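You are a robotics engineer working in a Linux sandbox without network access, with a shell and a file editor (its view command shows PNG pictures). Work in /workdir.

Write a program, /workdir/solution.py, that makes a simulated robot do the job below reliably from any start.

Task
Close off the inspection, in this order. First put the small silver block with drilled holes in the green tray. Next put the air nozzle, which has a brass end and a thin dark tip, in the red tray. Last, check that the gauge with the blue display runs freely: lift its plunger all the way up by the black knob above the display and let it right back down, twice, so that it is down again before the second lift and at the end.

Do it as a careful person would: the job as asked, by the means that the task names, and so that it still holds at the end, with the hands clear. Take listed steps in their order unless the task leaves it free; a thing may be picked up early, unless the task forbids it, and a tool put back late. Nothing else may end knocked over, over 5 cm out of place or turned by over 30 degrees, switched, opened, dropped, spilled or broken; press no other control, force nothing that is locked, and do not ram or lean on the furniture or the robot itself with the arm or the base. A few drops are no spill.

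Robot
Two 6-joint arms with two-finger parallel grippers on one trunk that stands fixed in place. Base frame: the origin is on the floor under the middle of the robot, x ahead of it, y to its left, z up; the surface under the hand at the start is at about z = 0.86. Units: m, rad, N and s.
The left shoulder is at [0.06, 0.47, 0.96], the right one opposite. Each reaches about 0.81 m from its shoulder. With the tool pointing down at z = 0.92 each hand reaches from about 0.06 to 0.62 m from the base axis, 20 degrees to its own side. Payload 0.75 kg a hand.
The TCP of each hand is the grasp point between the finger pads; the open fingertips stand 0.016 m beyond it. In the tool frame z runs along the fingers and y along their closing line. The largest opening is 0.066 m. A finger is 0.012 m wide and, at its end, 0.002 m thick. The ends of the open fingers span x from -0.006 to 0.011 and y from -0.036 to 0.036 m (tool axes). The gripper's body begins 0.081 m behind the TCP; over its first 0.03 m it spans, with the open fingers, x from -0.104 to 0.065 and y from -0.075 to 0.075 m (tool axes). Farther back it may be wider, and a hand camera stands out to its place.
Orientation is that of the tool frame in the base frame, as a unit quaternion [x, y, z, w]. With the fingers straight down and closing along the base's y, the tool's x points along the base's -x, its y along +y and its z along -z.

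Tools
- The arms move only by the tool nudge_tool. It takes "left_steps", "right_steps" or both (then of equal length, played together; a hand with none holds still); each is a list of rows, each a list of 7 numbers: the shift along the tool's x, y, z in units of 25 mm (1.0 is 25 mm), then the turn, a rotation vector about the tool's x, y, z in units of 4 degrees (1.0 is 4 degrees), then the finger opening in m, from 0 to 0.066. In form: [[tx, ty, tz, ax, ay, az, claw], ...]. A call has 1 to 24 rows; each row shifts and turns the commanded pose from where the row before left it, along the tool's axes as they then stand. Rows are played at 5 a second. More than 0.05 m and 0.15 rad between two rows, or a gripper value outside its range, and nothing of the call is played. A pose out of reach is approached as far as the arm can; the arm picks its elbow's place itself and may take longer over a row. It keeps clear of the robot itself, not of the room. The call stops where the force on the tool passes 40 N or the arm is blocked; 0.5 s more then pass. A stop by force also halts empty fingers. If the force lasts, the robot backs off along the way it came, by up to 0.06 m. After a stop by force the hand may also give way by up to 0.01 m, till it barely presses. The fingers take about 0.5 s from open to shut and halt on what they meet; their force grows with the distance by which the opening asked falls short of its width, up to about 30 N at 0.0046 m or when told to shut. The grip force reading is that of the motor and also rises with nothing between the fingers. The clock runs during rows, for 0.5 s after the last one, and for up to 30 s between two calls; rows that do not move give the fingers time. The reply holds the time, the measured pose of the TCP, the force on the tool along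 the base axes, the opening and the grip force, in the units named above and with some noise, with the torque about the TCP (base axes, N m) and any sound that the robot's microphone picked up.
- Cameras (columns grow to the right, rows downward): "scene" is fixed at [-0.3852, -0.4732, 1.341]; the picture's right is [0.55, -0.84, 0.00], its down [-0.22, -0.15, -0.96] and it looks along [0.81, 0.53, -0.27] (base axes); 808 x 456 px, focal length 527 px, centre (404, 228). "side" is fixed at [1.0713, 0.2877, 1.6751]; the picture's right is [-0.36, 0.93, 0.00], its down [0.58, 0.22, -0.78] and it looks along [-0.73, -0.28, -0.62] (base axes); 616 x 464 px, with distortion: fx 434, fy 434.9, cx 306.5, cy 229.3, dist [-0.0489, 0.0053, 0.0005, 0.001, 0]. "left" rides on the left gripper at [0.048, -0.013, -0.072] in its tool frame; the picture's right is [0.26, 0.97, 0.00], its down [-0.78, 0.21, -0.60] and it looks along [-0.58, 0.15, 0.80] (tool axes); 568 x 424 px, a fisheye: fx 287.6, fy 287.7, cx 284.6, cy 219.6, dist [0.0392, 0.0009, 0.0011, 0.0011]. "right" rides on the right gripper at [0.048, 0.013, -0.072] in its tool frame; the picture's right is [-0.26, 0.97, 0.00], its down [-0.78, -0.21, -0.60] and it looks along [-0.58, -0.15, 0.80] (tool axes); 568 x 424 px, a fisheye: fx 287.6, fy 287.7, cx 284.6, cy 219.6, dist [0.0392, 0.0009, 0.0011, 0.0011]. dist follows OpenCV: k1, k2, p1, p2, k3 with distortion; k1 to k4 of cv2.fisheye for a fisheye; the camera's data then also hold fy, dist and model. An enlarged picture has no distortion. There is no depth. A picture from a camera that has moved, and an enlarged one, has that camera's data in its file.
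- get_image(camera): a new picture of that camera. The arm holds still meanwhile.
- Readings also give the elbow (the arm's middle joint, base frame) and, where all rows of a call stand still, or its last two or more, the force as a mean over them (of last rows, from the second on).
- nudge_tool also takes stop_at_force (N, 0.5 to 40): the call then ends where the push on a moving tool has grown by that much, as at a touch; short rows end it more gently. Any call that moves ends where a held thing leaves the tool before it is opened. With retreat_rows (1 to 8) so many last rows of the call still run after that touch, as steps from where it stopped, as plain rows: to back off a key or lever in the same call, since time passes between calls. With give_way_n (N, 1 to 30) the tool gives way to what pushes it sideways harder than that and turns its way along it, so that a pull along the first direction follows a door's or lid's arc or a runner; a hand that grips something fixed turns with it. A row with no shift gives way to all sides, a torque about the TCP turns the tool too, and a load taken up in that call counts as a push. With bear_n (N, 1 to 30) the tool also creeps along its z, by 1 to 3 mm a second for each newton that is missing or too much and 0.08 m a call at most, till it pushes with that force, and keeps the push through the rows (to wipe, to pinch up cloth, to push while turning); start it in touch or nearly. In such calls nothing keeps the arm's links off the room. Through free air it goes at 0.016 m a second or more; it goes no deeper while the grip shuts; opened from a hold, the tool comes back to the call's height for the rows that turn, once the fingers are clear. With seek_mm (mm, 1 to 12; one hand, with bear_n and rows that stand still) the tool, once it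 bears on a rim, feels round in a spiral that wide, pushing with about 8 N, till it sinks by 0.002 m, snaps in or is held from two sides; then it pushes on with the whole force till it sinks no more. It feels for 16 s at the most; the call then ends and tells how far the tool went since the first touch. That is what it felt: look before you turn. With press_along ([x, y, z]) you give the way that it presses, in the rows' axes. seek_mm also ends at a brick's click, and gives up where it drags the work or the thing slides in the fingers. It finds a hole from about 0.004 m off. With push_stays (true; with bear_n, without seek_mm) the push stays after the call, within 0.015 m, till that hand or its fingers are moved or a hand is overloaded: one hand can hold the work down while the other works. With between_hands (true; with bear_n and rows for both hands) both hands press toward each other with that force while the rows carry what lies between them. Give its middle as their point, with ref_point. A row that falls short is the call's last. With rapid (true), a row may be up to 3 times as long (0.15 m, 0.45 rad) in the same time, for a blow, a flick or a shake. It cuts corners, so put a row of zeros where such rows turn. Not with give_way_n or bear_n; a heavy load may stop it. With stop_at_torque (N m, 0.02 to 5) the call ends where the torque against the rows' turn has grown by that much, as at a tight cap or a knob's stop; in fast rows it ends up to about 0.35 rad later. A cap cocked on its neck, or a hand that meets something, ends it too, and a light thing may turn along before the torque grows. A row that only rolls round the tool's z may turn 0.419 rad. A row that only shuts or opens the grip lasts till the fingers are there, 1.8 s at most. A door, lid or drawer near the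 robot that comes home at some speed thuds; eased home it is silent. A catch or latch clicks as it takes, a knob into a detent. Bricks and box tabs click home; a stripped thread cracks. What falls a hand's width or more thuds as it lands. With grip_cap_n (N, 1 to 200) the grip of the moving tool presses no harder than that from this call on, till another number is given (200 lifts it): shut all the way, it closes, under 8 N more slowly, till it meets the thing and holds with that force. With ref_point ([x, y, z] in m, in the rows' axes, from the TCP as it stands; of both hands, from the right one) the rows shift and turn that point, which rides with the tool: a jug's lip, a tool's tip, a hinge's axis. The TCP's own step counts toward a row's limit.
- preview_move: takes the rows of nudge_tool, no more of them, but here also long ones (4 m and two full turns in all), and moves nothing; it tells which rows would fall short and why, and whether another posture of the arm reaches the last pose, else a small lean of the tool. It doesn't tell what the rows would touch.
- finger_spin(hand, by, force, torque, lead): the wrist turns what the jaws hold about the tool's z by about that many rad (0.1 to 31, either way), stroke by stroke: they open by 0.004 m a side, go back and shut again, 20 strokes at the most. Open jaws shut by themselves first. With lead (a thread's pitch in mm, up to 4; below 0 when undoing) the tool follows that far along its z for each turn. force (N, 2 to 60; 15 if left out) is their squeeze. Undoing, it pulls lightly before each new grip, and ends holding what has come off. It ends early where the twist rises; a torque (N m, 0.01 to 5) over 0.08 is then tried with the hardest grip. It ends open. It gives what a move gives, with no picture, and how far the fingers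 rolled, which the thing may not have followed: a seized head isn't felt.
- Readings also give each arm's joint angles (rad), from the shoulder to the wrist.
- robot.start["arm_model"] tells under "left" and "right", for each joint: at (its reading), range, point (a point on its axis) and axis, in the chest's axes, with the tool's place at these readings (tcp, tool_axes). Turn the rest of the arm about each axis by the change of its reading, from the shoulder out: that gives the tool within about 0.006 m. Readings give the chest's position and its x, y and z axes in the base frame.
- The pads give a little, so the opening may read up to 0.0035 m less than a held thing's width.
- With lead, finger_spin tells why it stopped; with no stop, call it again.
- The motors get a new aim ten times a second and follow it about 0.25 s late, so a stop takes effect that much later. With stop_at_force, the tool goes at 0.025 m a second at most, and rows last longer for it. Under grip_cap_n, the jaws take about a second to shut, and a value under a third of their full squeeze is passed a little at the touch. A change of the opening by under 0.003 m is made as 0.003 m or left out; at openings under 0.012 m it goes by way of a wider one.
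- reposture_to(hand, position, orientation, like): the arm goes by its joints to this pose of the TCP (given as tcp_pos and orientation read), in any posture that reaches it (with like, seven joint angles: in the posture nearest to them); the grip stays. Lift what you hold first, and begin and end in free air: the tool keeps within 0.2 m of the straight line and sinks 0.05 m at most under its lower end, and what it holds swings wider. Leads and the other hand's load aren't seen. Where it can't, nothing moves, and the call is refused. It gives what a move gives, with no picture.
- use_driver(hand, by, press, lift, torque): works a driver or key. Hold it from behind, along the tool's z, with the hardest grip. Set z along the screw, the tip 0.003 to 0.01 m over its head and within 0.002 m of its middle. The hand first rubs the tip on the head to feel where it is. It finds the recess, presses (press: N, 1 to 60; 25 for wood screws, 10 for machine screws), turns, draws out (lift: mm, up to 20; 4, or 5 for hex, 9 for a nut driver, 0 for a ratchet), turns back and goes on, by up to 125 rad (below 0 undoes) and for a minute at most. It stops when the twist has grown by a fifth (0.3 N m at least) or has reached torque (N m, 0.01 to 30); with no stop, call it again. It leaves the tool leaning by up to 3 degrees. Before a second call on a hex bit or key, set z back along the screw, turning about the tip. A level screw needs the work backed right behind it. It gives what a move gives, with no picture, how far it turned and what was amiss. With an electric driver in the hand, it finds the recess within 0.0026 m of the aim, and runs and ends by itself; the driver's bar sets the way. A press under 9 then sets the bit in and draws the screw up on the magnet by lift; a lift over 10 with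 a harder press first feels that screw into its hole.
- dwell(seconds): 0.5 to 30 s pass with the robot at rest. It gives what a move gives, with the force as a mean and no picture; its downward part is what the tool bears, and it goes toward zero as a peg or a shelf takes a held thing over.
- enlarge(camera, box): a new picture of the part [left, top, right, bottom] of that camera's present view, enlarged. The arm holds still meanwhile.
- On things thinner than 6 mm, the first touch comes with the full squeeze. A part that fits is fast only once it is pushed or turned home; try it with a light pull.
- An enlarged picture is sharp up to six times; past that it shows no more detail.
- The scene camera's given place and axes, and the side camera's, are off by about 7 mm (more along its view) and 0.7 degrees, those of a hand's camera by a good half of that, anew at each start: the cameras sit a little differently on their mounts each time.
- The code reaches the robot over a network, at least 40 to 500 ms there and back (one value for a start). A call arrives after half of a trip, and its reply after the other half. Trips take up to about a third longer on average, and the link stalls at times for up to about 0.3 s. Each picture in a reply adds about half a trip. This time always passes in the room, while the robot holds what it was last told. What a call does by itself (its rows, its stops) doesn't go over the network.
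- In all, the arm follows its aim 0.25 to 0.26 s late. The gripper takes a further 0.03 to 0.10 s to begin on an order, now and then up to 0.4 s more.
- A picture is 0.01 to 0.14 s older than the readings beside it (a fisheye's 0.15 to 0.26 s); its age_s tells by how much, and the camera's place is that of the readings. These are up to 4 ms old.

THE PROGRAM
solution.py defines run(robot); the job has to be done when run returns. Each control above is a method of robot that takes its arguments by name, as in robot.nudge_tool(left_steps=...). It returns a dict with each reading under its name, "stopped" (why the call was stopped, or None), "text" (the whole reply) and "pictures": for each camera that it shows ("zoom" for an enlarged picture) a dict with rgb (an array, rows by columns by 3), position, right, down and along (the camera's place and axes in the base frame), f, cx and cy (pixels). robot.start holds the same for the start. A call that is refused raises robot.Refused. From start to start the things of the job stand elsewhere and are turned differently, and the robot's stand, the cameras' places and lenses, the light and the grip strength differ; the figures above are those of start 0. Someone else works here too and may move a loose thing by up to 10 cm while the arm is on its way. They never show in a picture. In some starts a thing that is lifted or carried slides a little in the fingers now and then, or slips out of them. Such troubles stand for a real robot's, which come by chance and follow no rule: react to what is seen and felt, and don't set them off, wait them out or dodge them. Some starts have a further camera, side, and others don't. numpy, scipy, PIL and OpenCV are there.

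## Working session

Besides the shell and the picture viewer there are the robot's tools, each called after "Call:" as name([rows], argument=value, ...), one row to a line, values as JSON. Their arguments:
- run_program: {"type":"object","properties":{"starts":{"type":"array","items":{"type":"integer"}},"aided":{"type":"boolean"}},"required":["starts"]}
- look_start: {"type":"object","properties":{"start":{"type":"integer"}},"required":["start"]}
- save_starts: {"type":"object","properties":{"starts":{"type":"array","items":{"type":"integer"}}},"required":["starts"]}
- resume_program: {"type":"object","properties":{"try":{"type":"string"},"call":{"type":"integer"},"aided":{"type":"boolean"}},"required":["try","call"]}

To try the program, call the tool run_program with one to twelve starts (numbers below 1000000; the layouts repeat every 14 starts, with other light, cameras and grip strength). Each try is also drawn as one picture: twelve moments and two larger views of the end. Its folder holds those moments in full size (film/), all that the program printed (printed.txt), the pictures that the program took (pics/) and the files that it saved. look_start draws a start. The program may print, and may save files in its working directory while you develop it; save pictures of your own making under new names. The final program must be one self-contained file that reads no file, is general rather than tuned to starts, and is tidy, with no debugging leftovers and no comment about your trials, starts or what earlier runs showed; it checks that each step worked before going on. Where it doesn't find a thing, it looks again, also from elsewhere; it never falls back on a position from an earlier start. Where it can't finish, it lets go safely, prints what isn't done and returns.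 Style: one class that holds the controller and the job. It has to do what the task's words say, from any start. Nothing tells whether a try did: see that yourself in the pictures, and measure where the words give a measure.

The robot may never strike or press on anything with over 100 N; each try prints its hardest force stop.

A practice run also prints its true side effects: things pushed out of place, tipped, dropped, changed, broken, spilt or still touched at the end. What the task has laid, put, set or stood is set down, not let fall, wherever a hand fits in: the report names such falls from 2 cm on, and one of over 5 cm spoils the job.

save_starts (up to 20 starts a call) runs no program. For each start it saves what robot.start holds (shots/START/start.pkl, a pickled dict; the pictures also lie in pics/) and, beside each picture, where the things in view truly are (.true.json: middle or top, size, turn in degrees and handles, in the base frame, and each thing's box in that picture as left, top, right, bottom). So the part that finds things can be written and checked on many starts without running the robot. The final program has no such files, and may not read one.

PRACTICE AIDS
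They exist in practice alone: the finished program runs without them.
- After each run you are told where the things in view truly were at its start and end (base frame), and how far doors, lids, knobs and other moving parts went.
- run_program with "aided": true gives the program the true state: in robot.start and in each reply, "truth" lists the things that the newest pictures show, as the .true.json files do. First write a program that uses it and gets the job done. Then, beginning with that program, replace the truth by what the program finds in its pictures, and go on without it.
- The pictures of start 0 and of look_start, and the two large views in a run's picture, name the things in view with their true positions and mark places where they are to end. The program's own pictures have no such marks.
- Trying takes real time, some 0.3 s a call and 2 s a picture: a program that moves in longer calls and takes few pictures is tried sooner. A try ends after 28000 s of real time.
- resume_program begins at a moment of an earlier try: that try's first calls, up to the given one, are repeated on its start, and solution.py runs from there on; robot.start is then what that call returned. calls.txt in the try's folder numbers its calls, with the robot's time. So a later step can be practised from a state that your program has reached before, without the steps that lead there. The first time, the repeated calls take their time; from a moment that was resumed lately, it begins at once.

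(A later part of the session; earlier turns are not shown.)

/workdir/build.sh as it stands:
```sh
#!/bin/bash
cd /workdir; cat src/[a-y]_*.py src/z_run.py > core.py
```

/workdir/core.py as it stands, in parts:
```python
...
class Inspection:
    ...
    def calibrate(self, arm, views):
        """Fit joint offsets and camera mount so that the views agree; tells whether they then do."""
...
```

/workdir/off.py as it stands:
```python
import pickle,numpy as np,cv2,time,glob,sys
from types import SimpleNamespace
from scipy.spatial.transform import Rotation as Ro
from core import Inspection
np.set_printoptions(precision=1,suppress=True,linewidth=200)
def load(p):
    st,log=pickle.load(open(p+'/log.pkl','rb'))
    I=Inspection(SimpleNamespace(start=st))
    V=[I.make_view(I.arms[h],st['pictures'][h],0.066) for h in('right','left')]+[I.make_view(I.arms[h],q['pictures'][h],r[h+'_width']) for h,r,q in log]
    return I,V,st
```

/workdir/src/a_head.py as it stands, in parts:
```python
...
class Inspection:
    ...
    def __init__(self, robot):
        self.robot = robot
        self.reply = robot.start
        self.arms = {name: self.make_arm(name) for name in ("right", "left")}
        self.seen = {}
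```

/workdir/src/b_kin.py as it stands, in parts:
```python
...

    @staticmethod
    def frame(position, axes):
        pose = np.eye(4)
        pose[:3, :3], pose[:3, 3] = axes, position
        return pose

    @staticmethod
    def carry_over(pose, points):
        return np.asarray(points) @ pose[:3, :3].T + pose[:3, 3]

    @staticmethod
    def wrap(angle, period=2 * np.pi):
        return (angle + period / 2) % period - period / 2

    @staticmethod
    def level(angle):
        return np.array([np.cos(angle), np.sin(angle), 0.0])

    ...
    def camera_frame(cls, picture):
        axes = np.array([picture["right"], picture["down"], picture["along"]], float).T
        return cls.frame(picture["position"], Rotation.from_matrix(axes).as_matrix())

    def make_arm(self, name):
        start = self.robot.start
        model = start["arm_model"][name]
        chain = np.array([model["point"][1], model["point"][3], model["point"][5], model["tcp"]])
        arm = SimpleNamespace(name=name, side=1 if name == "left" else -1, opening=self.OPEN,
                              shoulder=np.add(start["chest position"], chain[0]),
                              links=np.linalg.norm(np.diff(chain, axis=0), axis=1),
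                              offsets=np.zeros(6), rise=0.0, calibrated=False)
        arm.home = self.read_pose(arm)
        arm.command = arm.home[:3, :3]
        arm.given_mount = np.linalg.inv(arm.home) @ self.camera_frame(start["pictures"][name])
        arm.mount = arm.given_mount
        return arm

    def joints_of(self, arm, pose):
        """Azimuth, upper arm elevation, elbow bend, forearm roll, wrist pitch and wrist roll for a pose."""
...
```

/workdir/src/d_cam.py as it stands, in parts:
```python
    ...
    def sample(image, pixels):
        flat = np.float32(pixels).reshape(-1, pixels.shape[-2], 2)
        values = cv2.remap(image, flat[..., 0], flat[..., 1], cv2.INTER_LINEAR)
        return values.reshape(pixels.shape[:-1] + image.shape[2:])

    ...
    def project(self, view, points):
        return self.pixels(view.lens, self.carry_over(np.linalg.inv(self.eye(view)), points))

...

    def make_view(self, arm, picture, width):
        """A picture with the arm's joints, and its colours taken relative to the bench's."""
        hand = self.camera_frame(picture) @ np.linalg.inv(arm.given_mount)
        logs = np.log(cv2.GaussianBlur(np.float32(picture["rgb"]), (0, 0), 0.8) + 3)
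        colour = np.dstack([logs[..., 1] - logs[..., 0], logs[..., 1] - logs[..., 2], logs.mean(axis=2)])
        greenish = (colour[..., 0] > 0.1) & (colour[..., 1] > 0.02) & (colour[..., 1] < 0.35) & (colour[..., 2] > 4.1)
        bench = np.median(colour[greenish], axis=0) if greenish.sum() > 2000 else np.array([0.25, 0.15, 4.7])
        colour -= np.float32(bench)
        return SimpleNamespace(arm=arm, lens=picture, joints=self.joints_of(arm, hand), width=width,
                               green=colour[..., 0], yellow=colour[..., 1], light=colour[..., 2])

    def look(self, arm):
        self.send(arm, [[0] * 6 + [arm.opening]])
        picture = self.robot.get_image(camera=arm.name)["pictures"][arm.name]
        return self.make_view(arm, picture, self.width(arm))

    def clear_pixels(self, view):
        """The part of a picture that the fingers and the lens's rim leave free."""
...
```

View /workdir/v/a.png

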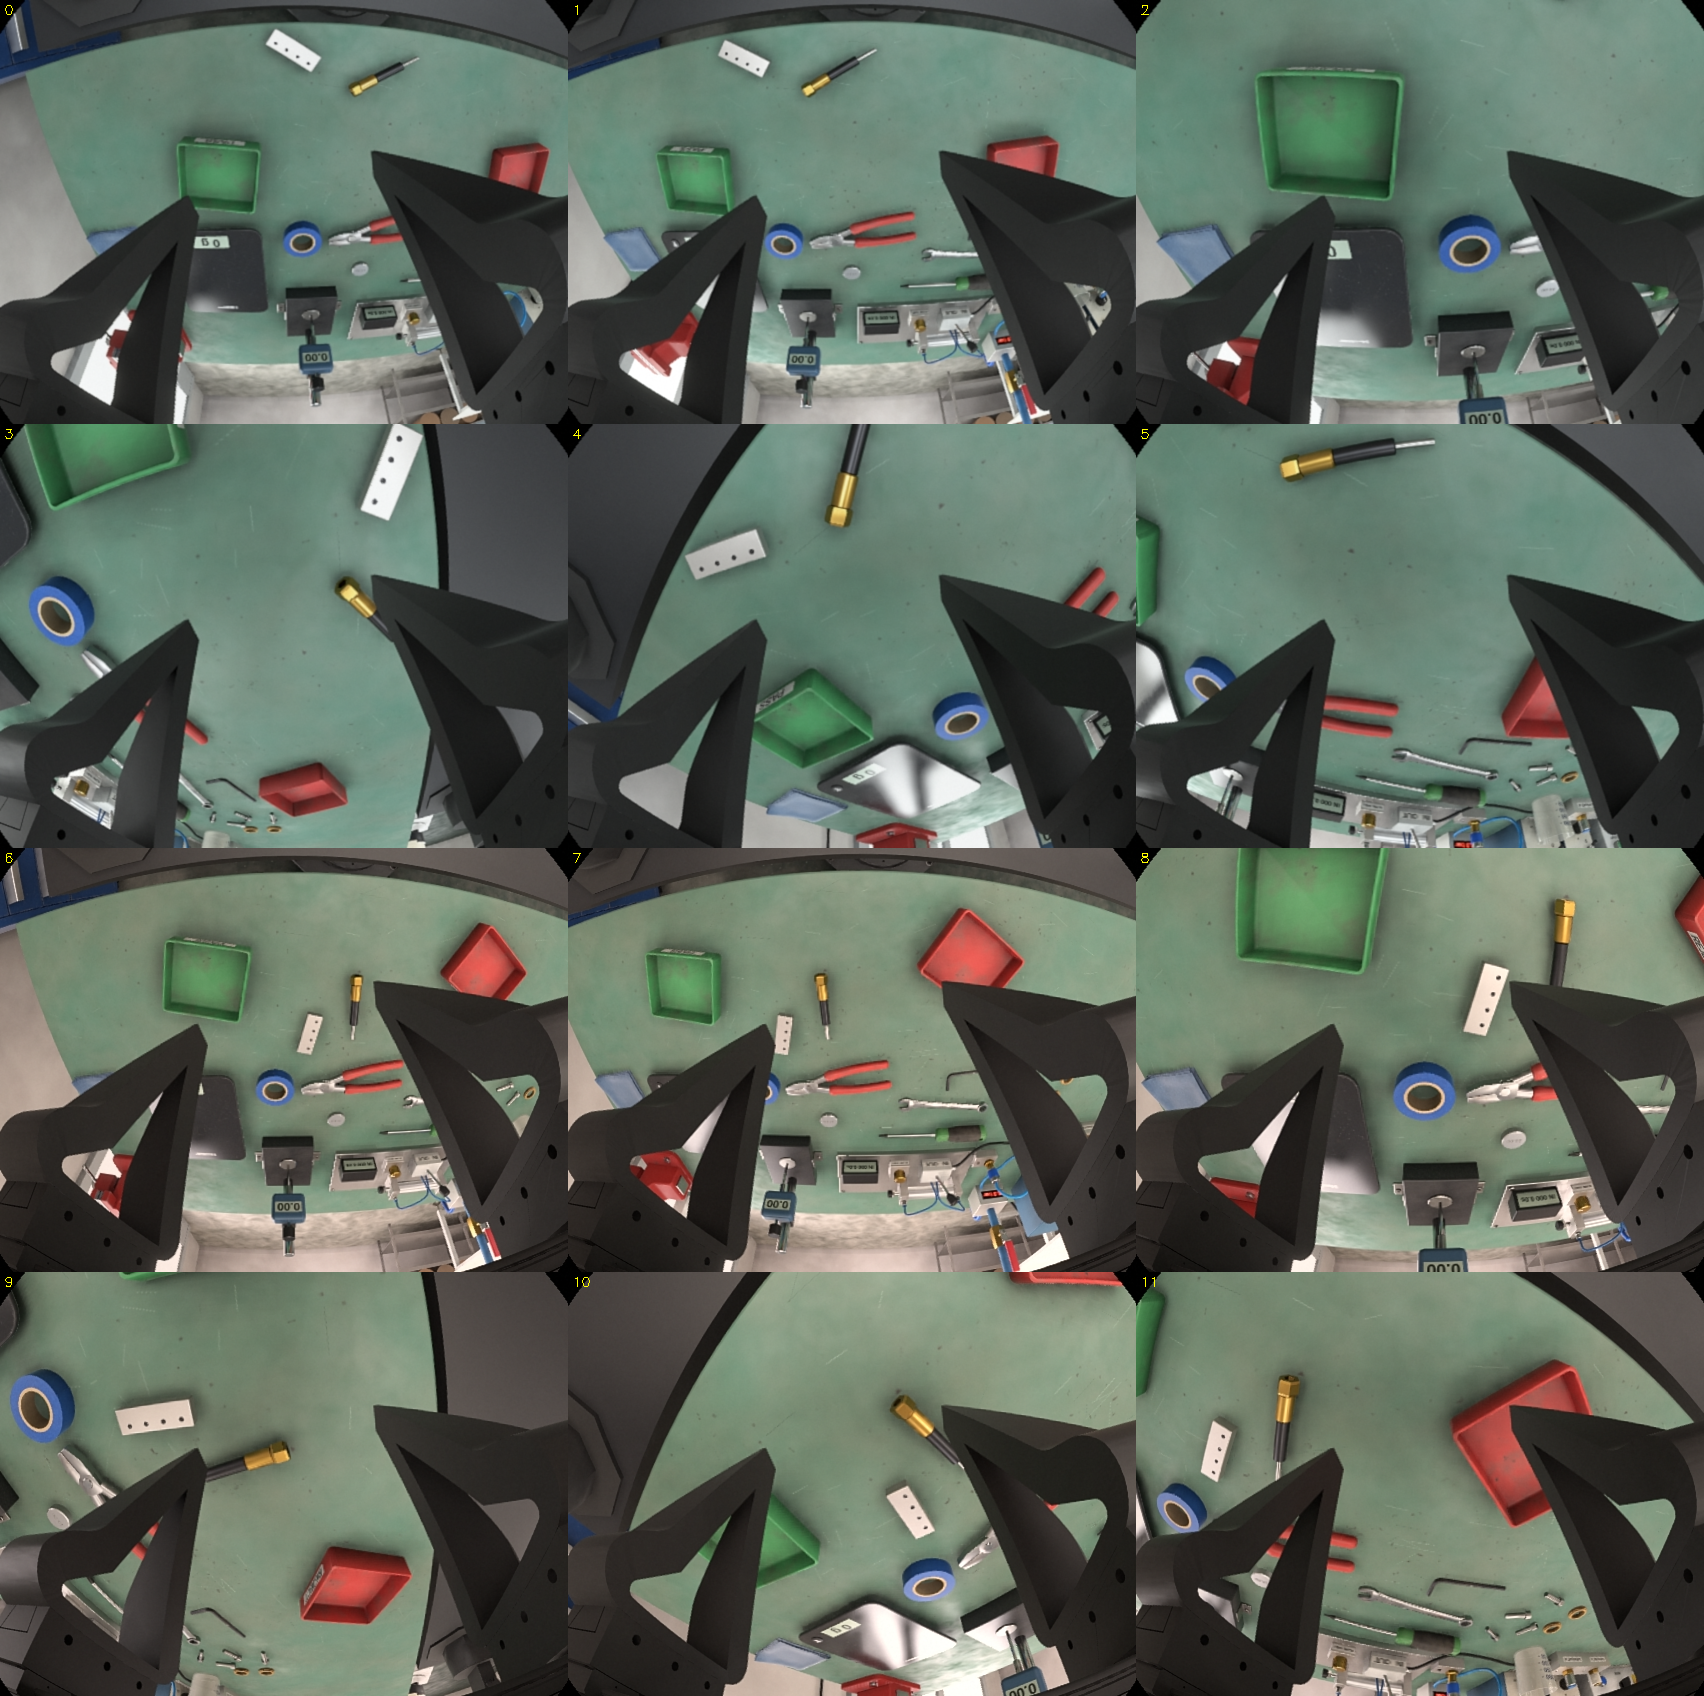

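```bash
cd /workdir && cat > t5.py <<E
from off import *
np.set_printoptions(precision=2)
for p in sorted(glob.glob('runs/004_*')):
    I,V,st=load(p);o=[]
    for v in V:
        logs=np.log(cv2.GaussianBlur(np.float32(v.lens['rgb']),(0,0),0.8)+3)
        c=np.array([logs[100,100,1]-logs[100,100,0]-v.green[100,100],logs[100,100,1]-logs[100,100,2]-v.yellow[100,100],logs[100,100].mean()-v.light[100,100]])
        o.append(c)
    o=np.array(o);r=[0]+list(range(2,13));l=[1]+list(range(13,18))
    print(p,o[0],o[r].min(0),o[r].max(0),'|',o[1],o[l].min(0),o[l].max(0))
print(I.arms['right'].links,I.arms['right'].shoulder)
import json
for s in range(14):
    T={t['name']:t for t in json.load(open(f'shots/{s}/pics/000_right.true.json'))['things']}
    P=[np.array(T[n]['centre'][:2]) for n in('drilled aluminium block','green pass tray','brass air nozzle','red reject tray')]
    Y=[T[n]['yaw'] for n in('drilled aluminium block','green pass tray','brass air nozzle','red reject tray')]
    R=np.array([.06,-.47]);L=np.array([.06,.47]);n=np.linalg.norm
    print(s,*P,Y,'R: b %.2f n %.2f r %.2f  L: n %.2f'%(n(P[0]-R),n(P[2]-R),n(P[3]-R),n(P[2]-L)),'b-g %.2f b-n %.2f n-r %.2f b-r %.2f'%(n(P[0]-P[1]),n(P[0]-P[2]),n(P[2]-P[3]),n(P[0]-P[3])))
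E
python3 t5.py
```

```text
runs/004_start1 [0.23 0.11 4.8 ] [0.22 0.1  4.76] [0.24 0.11 4.87] | [0.25 0.1  4.87] [0.24 0.1  4.72] [0.25 0.11 4.87]
runs/004_start12 [0.13 0.18 4.87] [0.13 0.15 4.82] [0.14 0.18 5.04] | [0.21 0.13 4.91] [0.2  0.13 4.84] [0.21 0.14 4.96]
runs/004_start21 [0.23 0.11 4.83] [0.21 0.1  4.73] [0.23 0.12 4.95] | [0.21 0.12 4.91] [0.19 0.12 4.82] [0.21 0.13 4.95]
runs/004_start3 [0.13 0.19 4.71] [0.13 0.15 4.71] [0.14 0.19 4.94] | [0.18 0.17 4.88] [0.17 0.17 4.7 ] [0.18 0.18 4.89]
runs/004_start5 [0.25 0.09 4.9 ] [0.22 0.07 4.83] [0.26 0.09 5.01] | [0.15 0.14 5.07] [0.15 0.14 4.87] [0.16 0.15 5.07]
runs/004_start8 [0.23 0.1  4.84] [0.21 0.08 4.78] [0.23 0.1  5.06] | [0.21 0.11 5.03] [0.2  0.11 4.82] [0.21 0.12 5.03]
[0.31 0.3  0.2 ] [ 0.06 -0.47  0.96]
0 [ 0.3  -0.23] [ 0.42 -0.27] [ 0.34 -0.12] [0.34 0.12] [103.0, 178.0, 92.0, 24.0] R: b 0.34 n 0.44 r 0.65  L: n 0.65 b-g 0.13 b-n 0.11 n-r 0.24 b-r 0.35
1 [ 0.23 -0.22] [ 0.4  -0.33] [ 0.26 -0.11] [0.39 0.16] [57.0, -99.0, 120.0, 101.0] R: b 0.30 n 0.41 r 0.71  L: n 0.61 b-g 0.19 b-n 0.12 n-r 0.30 b-r 0.42
2 [ 0.26 -0.24] [ 0.38 -0.26] [ 0.4  -0.09] [0.42 0.1 ] [123.0, -136.0, -148.0, -8.0] R: b 0.31 n 0.51 r 0.67  L: n 0.65 b-g 0.12 b-n 0.21 n-r 0.19 b-r 0.37
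3 [ 0.28 -0.06] [ 0.4  -0.33] [ 0.42 -0.12] [0.28 0.06] [169.0, 62.0, -124.0, -141.0] R: b 0.47 n 0.50 r 0.57  L: n 0.69 b-g 0.30 b-n 0.15 n-r 0.23 b-r 0.12
4 [ 0.32 -0.06] [ 0.27 -0.28] [ 0.42 -0.12] [0.25 0.08] [103.0, 119.0, 62.0, 72.0] R: b 0.49 n 0.50 r 0.58  L: n 0.69 b-g 0.23 b-n 0.12 n-r 0.26 b-r 0.15
5 [ 0.22 -0.19] [ 0.32 -0.49] [ 0.38 -0.15] [0.32 0.04] [-179.0, 52.0, 12.0, 75.0] R: b 0.32 n 0.45 r 0.57  L: n 0.70 b-g 0.31 b-n 0.16 n-r 0.20 b-r 0.25
6 [ 0.26 -0.04] [ 0.37 -0.29] [ 0.36 -0.11] [0.36 0.18] [-38.0, 104.0, -34.0, -3.0] R: b 0.48 n 0.47 r 0.72  L: n 0.66 b-g 0.28 b-n 0.13 n-r 0.29 b-r 0.24
7 [ 0.23 -0.  ] [ 0.27 -0.34] [ 0.44 -0.15] [0.29 0.14] [175.0, -70.0, 83.0, 119.0] R: b 0.50 n 0.49 r 0.66  L: n 0.73 b-g 0.34 b-n 0.26 n-r 0.33 b-r 0.16
8 [ 0.35 -0.07] [ 0.29 -0.25] [0.28 0.01] [0.36 0.17] [-164.0, 20.0, 131.0, -179.0] R: b 0.49 n 0.53 r 0.70  L: n 0.51 b-g 0.19 b-n 0.11 n-r 0.17 b-r 0.24
9 [ 0.3  -0.17] [ 0.35 -0.34] [ 0.38 -0.17] [0.36 0.09] [-123.0, -156.0, -134.0, -156.0] R: b 0.38 n 0.44 r 0.64  L: n 0.71 b-g 0.18 b-n 0.08 n-r 0.26 b-r 0.27
10 [ 0.25 -0.24] [ 0.37 -0.45] [ 0.41 -0.14] [0.33 0.09] [-71.0, -131.0, -30.0, -165.0] R: b 0.30 n 0.48 r 0.62  L: n 0.70 b-g 0.25 b-n 0.19 n-r 0.25 b-r 0.34
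11 [ 0.22 -0.18] [ 0.38 -0.27] [ 0.39 -0.1 ] [0.39 0.16] [129.0, 119.0, -15.0, 32.0] R: b 0.34 n 0.50 r 0.71  L: n 0.66 b-g 0.18 b-n 0.19 n-r 0.26 b-r 0.38
12 [ 0.42 -0.21] [ 0.33 -0.35] [ 0.38 -0.14] [0.31 0.05] [166.0, -103.0, 3.0, 58.0] R: b 0.45 n 0.46 r 0.58  L: n 0.69 b-g 0.17 b-n 0.07 n-r 0.21 b-r 0.28
13 [0.25 0.03] [ 0.3  -0.28] [ 0.31 -0.07] [0.34 0.18] [137.0, -14.0, -40.0, 28.0] R: b 0.53 n 0.47 r 0.71  L: n 0.59 b-g 0.31 b-n 0.12 n-r 0.26 b-r 0.18
```

```bash
cd /workdir && python3 - <<'E'
import re
s=open('src/d_cam.py').read()
old=s[s.index('    def make_view'):s.index('    def look')]
new='''    @staticmethod
    def colours(picture):
        """How green, how yellow and how light each pixel is, on a log scale."""
        logs = np.log(cv2.GaussianBlur(np.float32(picture["rgb"]), (0, 0), 0.8) + 3)
        return np.dstack([logs[..., 1] - logs[..., 0], logs[..., 1] - logs[..., 2], logs.mean(axis=2)])

    def make_view(self, arm, picture, width):
        """A picture with the arm's joints, and its colours taken relative to the bench's."""
        hand = self.camera_frame(picture) @ np.linalg.inv(arm.given_mount)
        colour = self.colours(picture) - arm.bench_colour
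        bare = np.all(abs(colour) < [0.08, 0.07, 0.4], axis=2)
        if bare.sum() > 5000:
            colour -= np.median(colour[bare], axis=0)
        return SimpleNamespace(arm=arm, lens=picture, joints=self.joints_of(arm, hand), width=width,
                               green=colour[..., 0], yellow=colour[..., 1], light=colour[..., 2])

'''
s=s.replace(old,new);open('src/d_cam.py','w').write(s)
s=open('src/b_kin.py').read()
s=s.replace('''        arm.mount = arm.given_mount
''','''        arm.mount = arm.given_mount
        arm.bench_colour = np.median(self.colours(start["pictures"][name])[40:170, 190:380], axis=(0, 1))
''');open('src/b_kin.py','w').write(s)
E
cat > src/f_find.py <<'E'
    # ------------------------------------------------------------------ finding things on the bench

    @staticmethod
    def shade(view, name):
        """How surely each pixel has the colour of that name, from 0 to 1."""
        def ramp(values, none, full):
            return np.clip((values - none) / (full - none), 0, 1)

        green, yellow, light = view.green, view.yellow, view.light
        factors = {"silver": [(green, -0.07, -0.15), (green, -0.55, -0.4), (yellow, 0.12, 0.04), (light, -0.15, 0.1)],
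                   "brass": [(yellow, 0.12, 0.3), (green, -0.1, -0.25), (green, -0.95, -0.75)],
                   "black": [(light, -0.2, -0.55), (green, 0.02, -0.06), (yellow, 0.2, 0.1), (green, -0.7, -0.5)],
                   "green": [(yellow, 0.07, 0.15), (green, -0.12, 0.0)],
                   "red": [(green, -0.4, -0.65), (yellow, 0.3, 0.2)],
                   "blue": [(yellow, -0.14, -0.24), (green, -0.1, 0.0)]}[name]
        return np.prod([ramp(*factor) for factor in factors], axis=0)

    def top_view(self, view, images, middle, size, cell):
        """Images of a view laid out on the bench; rows run along y and columns along x."""
        xs, ys = (middle[axis] + np.arange(-size[axis] / 2, size[axis] / 2, cell) for axis in (0, 1))
        pixels = self.project(view, np.stack(np.broadcast_arrays(xs, ys[:, None], self.BENCH), axis=-1))
        return np.array([xs[0], ys[0]]), [self.sample(np.float32(image), pixels) for image in images]

    def standing_at(self, place):
        return self.frame([place[0], place[1], self.BENCH], Rotation.from_euler("Z", place[2]).as_matrix())

    def fit_outline(self, view, thing, shades, clear, guesses):
        """The place (x, y, turn) near the guesses at which the thing's outline best covers its colours."""
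        cell, eye = thing.length / 100, self.eye(view)[:3, 3]

        def on_bench(place, corners):
            cos, sin = np.cos(place[2]), np.sin(place[2])
            flat = corners[:, :2] @ [[cos, sin], [-sin, cos]] + place[:2]
            return eye[:2] + (flat - eye[:2]) / (1 - corners[:, 2:] / (eye[2] - self.BENCH))

        def covered(place, corners):
            hull = cv2.convexHull(np.int32(((on_bench(place, corners) - origin) / cell) * 16))
            return cv2.fillConvexPoly(np.zeros(visible.shape, np.uint8), hull, 1, shift=4)

        def score(place):
            return sum(cv2.sumElems(cv2.copyTo(votes, covered(place, corners)))[0]
                       for votes, corners in zip(evidence, parts))

        parts = list(thing.parts.values())
        middle = on_bench(guesses[0], parts[0]).mean(axis=0)
        origin, (visible, *shades) = self.top_view(view, [clear, *shades], middle, [2.4 * thing.length] * 2, cell)
        evidence = [(2 * shade - 1) * visible for shade in shades]
        place = max(guesses, key=score)
        best, stride = score(place), 8 * np.array([cell, cell, 0.016])
        moves = [sign * np.array(way) for sign in (1, -1) for way in np.ndindex(2, 2, 2) if any(way)]
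        moves += [way * [1, -1, 1] for way in moves if way[0] and way[1]]
        while stride[0] > 0.4 * cell:
            value, better = max(((score(place + way * stride), place + way * stride) for way in moves),
                                key=lambda pair: pair[0])
            if value > best + 0.5:
                best, place = value, better
            else:
                stride /= 2
        fits, shown = [], []
        for shade, corners in zip(shades, parts):
            inside = covered(place, corners)
            around = cv2.dilate(inside, np.ones((13, 13))) - inside
            shown.append((inside * visible).sum() / max(1, inside.sum()))
            fits.append((inside * shade * visible).sum() / (1 + ((inside + around * shade) * visible).sum()))
        return SimpleNamespace(place=place, fit=min(fits), shown=min(shown))

    def candidates(self, view, thing):
        """Fits of the thing to each patch of its main colour in the near half of the bench."""
        clear, cell = self.clear_pixels(view), 0.002
        shades = [self.shade(view, name) for name in thing.parts]
        main = next(iter(thing.parts.values()))
        area = cv2.contourArea(cv2.convexHull(np.float32(main[:, :2]))) / cell ** 2
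        eye = self.eye(view)[:3, 3]
        origin, (patches,) = self.top_view(view, [shades[0] * clear], (0.37, eye[1]), (0.44, 0.8), cell)
        _, _, stats, middles = cv2.connectedComponentsWithStats(np.uint8(patches > 0.5))
        fits = []
        for size, middle in zip(stats[1:, cv2.CC_STAT_AREA], origin + cell * middles[1:]):
            middle = eye[:2] + (middle - eye[:2]) * (1 - main[:, 2].mean() / (eye[2] - self.BENCH))
            if 0.12 * area < size < 3 * area and np.linalg.norm(middle - eye[:2]) < 0.1 + eye[2] - self.BENCH:
                guesses = [np.r_[middle - main[:, 0].mean() * self.level(turn)[:2], turn]
                           for turn in np.arange(0, thing.period, np.pi / 18)]
                if thing.place is not None and np.linalg.norm(thing.place[:2] - middle) < thing.length / 2:
                    guesses.append(thing.place)
                fits.append(self.fit_outline(view, thing, shades, clear, guesses))
        return fits

E
python3 - <<'E'
s=open('/workdir/src/a_head.py').read()
s=s.replace('''        self.seen = {}
''','''        tray = self.prism([(0.055, 0.046), (0.051, 0.05)], (0.0, 0.03))
        self.block = self.make_thing("block", 0.064, np.pi, silver=self.prism([(0.032, 0.011)], (0.012,)))
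        self.nozzle = self.make_thing("nozzle", 0.1, 2 * np.pi,
                                      brass=self.prism([(0.018, 0.0075)], (0.008,)) - [0.032, 0, 0],
                                      black=self.prism([(0.02, 0.0058)], (0.007,)) + [0.006, 0, 0])
        self.green_tray = self.make_thing("green tray", 0.11, np.pi, green=tray)
        self.red_tray = self.make_thing("red tray", 0.11, np.pi, red=tray)

    @staticmethod
    def prism(corners, heights):
        """The corners of an upright shape that is mirrored about x and y."""
        return np.array([[a * x, b * y, z] for x, y in corners for a in (-1, 1) for b in (-1, 1) for z in heights])

    @staticmethod
    def make_thing(name, length, period, **parts):
        return SimpleNamespace(name=name, length=length, period=period, parts=parts, place=None)
''')
open('/workdir/src/a_head.py','w').write(s)
E
./build.sh; cat > t6.py <<'E'
from off import *
NAMES=dict(block='drilled aluminium block',nozzle='brass air nozzle',green_tray='green pass tray',red_tray='red reject tray')
for p in sorted(glob.glob('runs/004_*')):
    I,V,st=load(p)
    I.calibrate(I.arms['right'],[V[k] for k in(0,3,4,6,8,9)])
    I.calibrate(I.arms['left'],[V[k] for k in(1,14,15,17)])
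    T={t['name']:t for t in st['truth']}
    for a,n in NAMES.items():
        th=getattr(I,a);t=T[n];o=[];bad=[];t0=time.time()
        for k,v in enumerate(V):
            if k in(11,12):continue
            for f in I.candidates(v,th):
                d=(f.place[:2]-t['centre'][:2])*1000;e=np.degrees(I.wrap(f.place[2]-np.radians(t['yaw']),th.period))
                if np.linalg.norm(d)<40:o.append('%d:(%.0f,%.0f,%.0f|%d,%d)'%(k,*d,e,f.fit*100,f.shown*100))
                elif f.fit>.35:bad.append('%d:(%.2f,%.2f|%d,%d)'%(k,*f.place[:2],f.fit*100,f.shown*100))
        print(p[-7:],a,*o,'BAD',*bad,'%.1fs'%((time.time()-t0)/16))
E
python3 t6.py
```

```text
_start1 block 2:(2,2,-1|91,100) 3:(2,3,-1|92,100) 4:(2,3,-1|93,100) 8:(2,3,0|95,98) 9:(2,3,0|93,100) 14:(7,6,1|91,100) 15:(8,8,-0|90,40) BAD 0:(0.13,-0.75|68,100) 0:(0.15,-0.68|56,100) 0:(0.40,-0.73|63,100) 0:(0.16,-0.64|55,91) 0:(0.13,-0.59|36,3) 0:(0.52,-0.35|65,26) 0:(0.52,-0.13|72,63) 2:(0.14,-0.64|50,69) 2:(0.43,-0.65|63,100) 2:(0.12,-0.57|45,6) 2:(0.52,-0.36|55,100) 3:(0.52,-0.36|67,76) 3:(0.52,-0.13|73,100) 4:(0.51,-0.25|35,16) 4:(0.52,-0.13|71,100) 4:(0.56,0.08|63,98) 5:(0.54,-0.35|63,80) 5:(0.52,-0.36|77,100) 5:(0.54,-0.25|37,14) 5:(0.52,-0.13|75,100) 5:(0.54,0.06|46,5) 6:(0.52,-0.36|62,82) 6:(0.52,-0.13|83,48) 7:(0.52,-0.36|70,26) 7:(0.52,-0.13|82,35) 8:(0.52,-0.13|81,36) 13:(0.56,0.09|61,100) 14:(0.56,0.15|45,100) 15:(0.56,0.14|39,100) 16:(0.56,0.07|41,100) 17:(0.56,0.08|59,100) 0.0s
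_start1 nozzle 0:(-1,5,2|57,40) 2:(-0,4,2|63,100) 3:(1,2,1|61,100) 4:(2,1,1|67,100) 5:(-4,10,0|0,0) 8:(0,4,0|58,17) 9:(1,2,0|58,80) 10:(1,2,0|71,100) 13:(8,2,-0|68,100) 14:(7,3,-0|72,100) 15:(7,4,0|77,97) 17:(7,-0,0|0,0) BAD 0.0s
_start1 green_tray 0:(7,4,-0|93,84) 2:(3,3,0|92,100) 3:(4,3,1|92,94) 4:(4,3,0|92,96) 5:(3,3,1|94,100) 6:(3,3,0|95,100) 7:(3,4,0|96,99) 8:(-3,9,-89|92,38) 9:(2,2,0|93,92) 10:(4,2,-0|96,17) BAD 0.0s
_start1 red_tray 1:(2,5,1|94,99) 3:(3,4,1|95,44) 4:(2,4,1|95,25) 5:(1,3,2|94,98) 6:(-1,7,-0|96,60) 10:(-6,-0,89|96,28) 13:(-4,8,-89|87,87) 14:(1,6,0|95,100) 15:(1,6,1|96,100) 16:(2,6,-0|96,95) 17:(-4,1,-89|90,81) BAD 10:(0.50,-0.12|52,10) 10:(0.51,-0.12|52,9) 14:(0.46,-0.12|47,3) 14:(0.47,-0.11|45,11) 0.0s
start12 block 0:(-4,4,1|64,85) 2:(-4,4,-0|85,40) 3:(-4,4,1|92,100) 4:(-4,5,1|92,86) 5:(-4,5,1|92,100) 6:(-3,4,1|80,100) 7:(-4,4,1|94,98) 8:(-4,4,1|92,100) 9:(-4,5,1|93,100) 10:(-4,5,1|93,100) 15:(11,6,0|87,100) BAD 0:(0.13,-0.79|64,100) 0:(0.15,-0.72|51,100) 0:(0.58,-0.67|67,100) 0:(0.41,-0.67|53,34) 0:(0.16,-0.67|45,100) 0:(0.17,-0.64|40,100) 0:(0.52,-0.40|51,100) 1:(0.54,0.66|40,100) 2:(0.14,-0.68|51,83) 2:(0.14,-0.62|42,67) 2:(0.52,-0.41|51,100) 2:(0.52,-0.18|80,93) 3:(0.52,-0.18|73,100) 3:(0.51,-0.17|64,100) 4:(0.52,-0.18|73,100) 4:(0.55,0.03|59,100) 5:(0.52,-0.41|66,100) 5:(0.52,-0.18|75,100) 5:(0.55,0.03|62,96) 6:(0.52,-0.41|57,9) 6:(0.52,-0.18|74,100) 7:(0.52,-0.18|75,100) 8:(0.52,-0.18|75,92) 9:(0.52,-0.18|81,64) 13:(0.57,0.07|62,95) 14:(0.56,0.02|44,100) 14:(0.53,0.26|43,3) 15:(0.57,0.03|53,100) 16:(0.56,0.03|65,100) 17:(0.54,0.24|45,3) 17:(0.49,0.27|42,3) 0.0s
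start12 nozzle 0:(-3,2,-3|66,100) 3:(-3,4,-2|69,100) 4:(-3,4,0|72,100) 5:(-3,5,0|74,100) 6:(-3,3,-1|78,100) 7:(-3,4,-2|71,76) 8:(-2,3,-3|61,73) 9:(-2,4,1|59,55) 10:(-3,6,4|59,100) 13:(11,10,11|46,33) 14:(12,7,4|42,16) 15:(11,6,3|58,100) 17:(11,4,1|53,100) BAD 0.0s
start12 green_tray 0:(-2,3,1|92,100) 2:(-2,3,1|94,100) 3:(-2,4,1|93,99) 4:(-2,3,1|93,100) 5:(-2,3,1|96,100) 6:(-2,3,1|96,96) 7:(-3,4,1|96,86) 9:(-8,8,-89|96,31) 10:(4,5,90|92,12) BAD 0.0s
start12 red_tray 1:(13,2,89|94,30) 2:(-2,1,90|94,75) 3:(-3,5,-1|96,73) 4:(-5,4,-0|96,70) 5:(-6,4,1|95,96) 6:(-7,5,1|92,98) 7:(-22,5,18|82,9) 8:(-6,4,0|91,100) 10:(-5,5,0|95,46) 13:(7,4,0|97,94) 14:(8,5,0|97,100) 15:(7,5,1|98,73) 16:(6,6,1|98,68) 17:(7,4,1|98,99) BAD 17:(0.55,-0.05|40,8) 0.0s
start21 block 2:(-3,-1,0|90,100) 3:(-3,-0,0|92,100) 4:(-3,-0,0|94,100) 6:(-2,0,-3|92,38) 8:(-2,-1,-1|92,68) 10:(-3,-0,0|94,100) 13:(-13,-5,-1|91,100) 14:(-13,-6,-1|93,100) 17:(-13,-6,-1|94,100) BAD 0:(0.14,-0.68|53,91) 0:(0.16,-0.64|51,80) 0:(0.13,-0.59|40,3) 0:(0.52,-0.36|59,48) 2:(0.11,-0.63|41,5) 2:(0.45,-0.62|57,99) 2:(0.13,-0.58|42,6) 2:(0.52,-0.36|57,100) 2:(0.52,-0.16|35,59) 3:(0.52,-0.36|69,64) 3:(0.52,-0.13|73,100) 4:(0.50,-0.26|50,7) 4:(0.52,-0.14|72,100) 4:(0.56,0.07|61,100) 5:(0.56,-0.37|80,58) 5:(0.52,-0.36|74,100) 5:(0.54,-0.26|47,10) 5:(0.52,-0.13|76,100) 5:(0.55,0.07|64,17) 6:(0.51,-0.36|56,74) 6:(0.52,-0.13|85,56) 7:(0.50,-0.35|62,18) 7:(0.51,-0.13|84,95) 7:(0.52,-0.13|82,48) 8:(0.52,-0.13|81,39) 10:(0.57,-0.19|45,3) 13:(0.55,0.07|58,100) 14:(0.57,-0.10|42,100) 14:(0.55,0.08|36,100) 15:(0.55,0.05|39,100) 15:(0.49,0.26|53,12) 16:(0.54,0.07|35,100) 17:(0.55,0.11|41,100) 0.0s
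start21 nozzle 0:(-3,2,1|61,100) 3:(-3,1,2|61,100) 4:(-3,0,1|62,100) 5:(-3,-0,-0|64,100) 6:(-3,1,1|63,54) 7:(-7,1,7|0,0) 8:(-6,2,7|36,14) 9:(-5,-0,7|49,37) 10:(-7,-1,7|49,95) 15:(-18,-13,2|61,58) 17:(-20,-12,2|59,100) BAD 0.0s
start21 green_tray 0:(-3,-0,0|89,87) 2:(-3,-0,0|92,100) 3:(-3,-1,0|96,100) 4:(-3,-0,0|96,100) 5:(-3,-0,1|97,69) 6:(-6,-7,-89|95,27) 7:(-6,-6,-89|96,18) 9:(-3,-2,1|97,48) BAD 0.0s
start21 red_tray 1:(-12,-8,-0|95,89) 3:(-1,1,1|94,95) 4:(-1,1,1|95,93) 5:(-2,1,0|95,100) 6:(-3,4,0|96,30) 13:(-10,-8,-2|97,89) 14:(-10,-7,-1|96,100) 15:(-11,-8,-1|98,78) 16:(-10,-8,-2|98,57) 17:(-13,-14,89|92,49) BAD 10:(0.50,-0.11|49,9) 10:(0.50,-0.11|49,10) 14:(0.45,-0.12|49,9) 0.0s
_start3 block 2:(-1,-0,-1|90,99) 3:(-1,0,-0|92,100) 4:(-1,0,-0|93,100) 5:(-1,1,-1|72,61) 6:(-1,1,-1|93,73) 7:(-1,1,-1|90,70) 8:(-1,0,-1|91,100) 9:(1,12,-29|59,25) 10:(-2,0,-0|92,100) 13:(-9,-2,-2|89,100) 14:(-10,-3,-1|92,100) 15:(-9,-3,-1|93,99) 16:(-9,-2,-1|92,84) 17:(-10,-2,-1|92,61) BAD 0:(0.15,-0.71|37,100) 0:(0.58,-0.67|67,100) 0:(0.41,-0.67|51,31) 0:(0.11,-0.64|37,3) 0:(0.52,-0.41|50,100) 1:(0.54,0.64|40,100) 2:(0.13,-0.60|35,2) 2:(0.52,-0.41|51,100) 2:(0.52,-0.18|73,100) 3:(0.52,-0.18|74,100) 3:(0.55,0.01|70,63) 4:(0.52,-0.18|74,100) 4:(0.56,0.02|63,100) 5:(0.51,-0.41|63,100) 5:(0.52,-0.18|75,100) 5:(0.56,0.02|59,100) 6:(0.52,-0.41|60,11) 6:(0.52,-0.18|75,100) 7:(0.52,-0.18|75,100) 8:(0.52,-0.18|76,92) 9:(0.52,-0.18|74,96) 13:(0.55,0.07|59,83) 14:(0.55,0.01|46,100) 14:(0.46,0.26|39,3) 15:(0.55,0.01|60,89) 15:(0.54,0.27|37,2) 16:(0.55,0.02|62,84) 17:(0.54,0.03|43,8) 0.0s
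_start3 nozzle 0:(0,3,2|61,100) 3:(-1,2,-1|78,100) 4:(-2,3,-3|64,100) 5:(-3,3,-3|64,100) 8:(-1,2,-1|69,35) 15:(-13,-5,-4|63,100) 17:(-12,-4,-0|57,100) BAD 0.0s
_start3 green_tray 0:(-1,2,-1|95,51) 2:(-1,-0,-1|95,100) 3:(-1,-0,1|96,86) 4:(-1,1,-1|96,82) 5:(-2,1,-1|95,100) 6:(-1,1,-0|96,100) 7:(-1,1,0|96,95) 8:(-3,2,0|94,29) 9:(-2,-0,-2|95,93) 10:(5,1,88|95,13) BAD 0.0s
_start3 red_tray 1:(-8,1,90|88,72) 2:(-6,5,89|98,57) 3:(1,-3,88|92,80) 4:(-0,-3,87|91,84) 5:(-2,8,89|91,76) 6:(-3,4,-1|98,69) 10:(-3,3,-86|86,40) 13:(-8,-3,-1|93,99) 14:(-9,-3,-1|97,100) 15:(-8,3,88|93,65) 16:(-9,-4,-1|98,45) 17:(-9,-3,-0|98,95) BAD 0.0s
_start5 block 0:(-3,2,-3|92,58) 2:(-2,2,-1|93,100) 3:(-3,1,-1|93,100) 4:(-2,2,-0|94,100) 8:(-3,2,-0|94,100) 9:(-3,1,-1|94,100) 14:(-7,1,-1|90,100) 15:(-6,1,-1|89,68) BAD 0:(0.14,-0.75|61,100) 0:(0.41,-0.76|61,100) 0:(0.16,-0.69|52,90) 0:(0.16,-0.66|42,70) 0:(0.51,-0.46|60,100) 1:(0.55,0.60|35,100) 1:(0.55,0.60|35,100) 1:(0.53,0.67|68,14) 2:(0.13,-0.70|51,29) 2:(0.14,-0.63|45,6) 2:(0.14,-0.59|43,5) 2:(0.52,-0.46|64,72) 2:(0.52,-0.23|74,100) 3:(0.12,-0.57|40,4) 3:(0.52,-0.23|72,100) 3:(0.55,-0.03|65,96) 4:(0.50,-0.22|57,32) 4:(0.55,-0.03|57,100) 5:(0.51,-0.46|78,100) 5:(0.59,-0.42|62,100) 5:(0.56,-0.29|35,2) 5:(0.52,-0.23|66,37) 5:(0.56,-0.03|63,100) 6:(0.58,-0.50|80,66) 6:(0.51,-0.46|73,100) 6:(0.52,-0.23|76,100) 7:(0.51,-0.46|80,85) 7:(0.52,-0.23|73,100) 8:(0.52,-0.23|69,100) 9:(0.52,-0.23|75,100) 10:(0.52,-0.23|75,100) 10:(0.55,0.02|46,100) 13:(0.56,0.04|59,100) 14:(0.55,-0.04|57,100) 15:(0.56,-0.02|59,100) 16:(0.55,-0.02|68,96) 16:(0.48,0.22|54,8) 17:(0.49,0.22|61,4) 0.0s
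_start5 nozzle 0:(-1,-0,-4|59,100) 3:(-2,1,-2|66,100) 4:(-2,2,2|69,100) 5:(-3,2,1|69,100) 6:(-2,0,-1|72,100) 7:(-2,1,-2|67,93) 8:(-1,1,-1|66,84) 9:(-3,2,2|56,98) 10:(-2,2,2|55,100) 15:(-8,-1,3|51,100) 17:(-9,1,4|49,100) BAD 0.0s
_start5 green_tray 0:(-3,1,-0|96,100) 2:(-1,1,-0|96,100) 3:(-3,1,-0|96,100) 4:(-3,2,-1|95,99) 5:(3,2,-90|91,85) 6:(-3,1,0|97,85) 7:(-3,0,0|98,61) BAD 0.0s
_start5 red_tray 1:(-5,-7,1|96,71) 2:(-1,6,-1|96,54) 3:(-2,3,-0|95,53) 4:(-3,3,0|96,64) 5:(-4,2,0|96,100) 6:(-4,2,2|94,100) 7:(-7,5,1|95,20) 8:(-4,-1,2|93,100) 9:(-4,4,-0|98,28) 10:(-5,2,1|95,56) 13:(-3,-5,-1|97,55) 14:(-6,-3,-0|96,100) 15:(-6,-4,-1|97,96) 16:(-6,-4,-0|96,79) 17:(-7,-4,-0|95,100) BAD 7:(0.46,-0.10|44,10) 8:(0.48,-0.09|44,11) 8:(0.48,-0.09|44,9) 9:(0.52,-0.12|59,10) 0.0s
_start8 block 0:(6,-2,1|84,100) 2:(5,-1,3|88,52) 3:(5,-1,3|91,39) 4:(6,-1,0|92,100) 5:(6,-1,1|93,100) 6:(7,-1,1|91,100) 7:(6,-1,1|91,100) 8:(6,-1,0|92,100) 9:(6,-1,0|94,100) 10:(6,-1,0|93,100) 13:(-2,1,0|89,57) 14:(-2,1,1|90,49) 15:(-2,1,1|91,100) 16:(-3,2,-0|90,91) 17:(-3,1,0|91,100) BAD 0:(0.13,-0.75|64,100) 0:(0.15,-0.68|52,81) 0:(0.17,-0.64|50,66) 0:(0.15,-0.59|38,2) 0:(0.53,-0.36|62,76) 1:(0.53,0.70|50,32) 2:(0.13,-0.63|42,6) 2:(0.15,-0.58|41,6) 2:(0.53,-0.36|56,100) 2:(0.53,-0.13|82,69) 3:(0.53,-0.37|64,47) 3:(0.53,-0.13|73,100) 4:(0.56,-0.25|38,3) 4:(0.53,-0.14|75,100) 4:(0.56,0.07|67,100) 5:(0.53,-0.37|72,100) 5:(0.54,-0.35|62,84) 5:(0.53,-0.14|77,100) 5:(0.57,0.07|72,76) 6:(0.52,-0.36|61,70) 6:(0.53,-0.13|82,92) 7:(0.51,-0.35|65,9) 7:(0.53,-0.13|85,82) 8:(0.53,-0.13|82,39) 9:(0.53,-0.14|78,32) 13:(0.56,0.08|61,100) 14:(0.55,0.07|47,100) 15:(0.55,0.07|45,100) 16:(0.55,0.07|49,100) 17:(0.55,0.12|47,100) 0.0s
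_start8 nozzle 2:(6,2,-3|55,100) 3:(7,1,-1|62,100) 4:(6,0,0|59,100) 5:(5,1,0|73,84) 6:(5,2,-1|62,98) 7:(13,2,-11|0,0) 8:(5,1,1|55,96) 10:(6,-0,-0|66,100) 13:(-1,-2,-1|74,100) 14:(-1,-1,-0|69,100) 15:(-2,-1,-0|56,44) 16:(-1,-2,-1|77,39) 17:(-2,-2,0|70,100) BAD 0.0s
_start8 green_tray 0:(5,-1,-1|89,79) 2:(7,-1,-1|91,99) 3:(6,-1,-0|96,100) 4:(5,-1,-0|97,100) 5:(10,5,-90|92,72) 6:(9,5,-89|91,34) 7:(9,5,-90|90,27) 8:(12,-5,-90|94,55) 9:(5,-2,-0|97,72) 10:(12,-6,89|98,34) 14:(-1,-0,0|96,99) 15:(4,-5,89|97,47) BAD 0.0s
_start8 red_tray 1:(-3,-0,-1|91,100) 3:(5,-3,-90|88,35) 4:(9,1,-0|94,28) 5:(6,-0,-1|95,100) 6:(10,8,-90|94,32) 10:(5,2,1|96,37) 13:(-3,-1,-1|96,89) 14:(-3,0,-1|96,100) 15:(-3,0,-0|97,100) 16:(-4,1,-0|97,98) 17:(0,7,-90|93,69) BAD 3:(0.46,0.02|41,9) 3:(0.45,0.01|38,6) 10:(0.50,-0.11|49,9) 10:(0.50,-0.10|49,11) 14:(0.46,-0.11|49,10) 14:(0.46,-0.11|49,11) 0.0s
```

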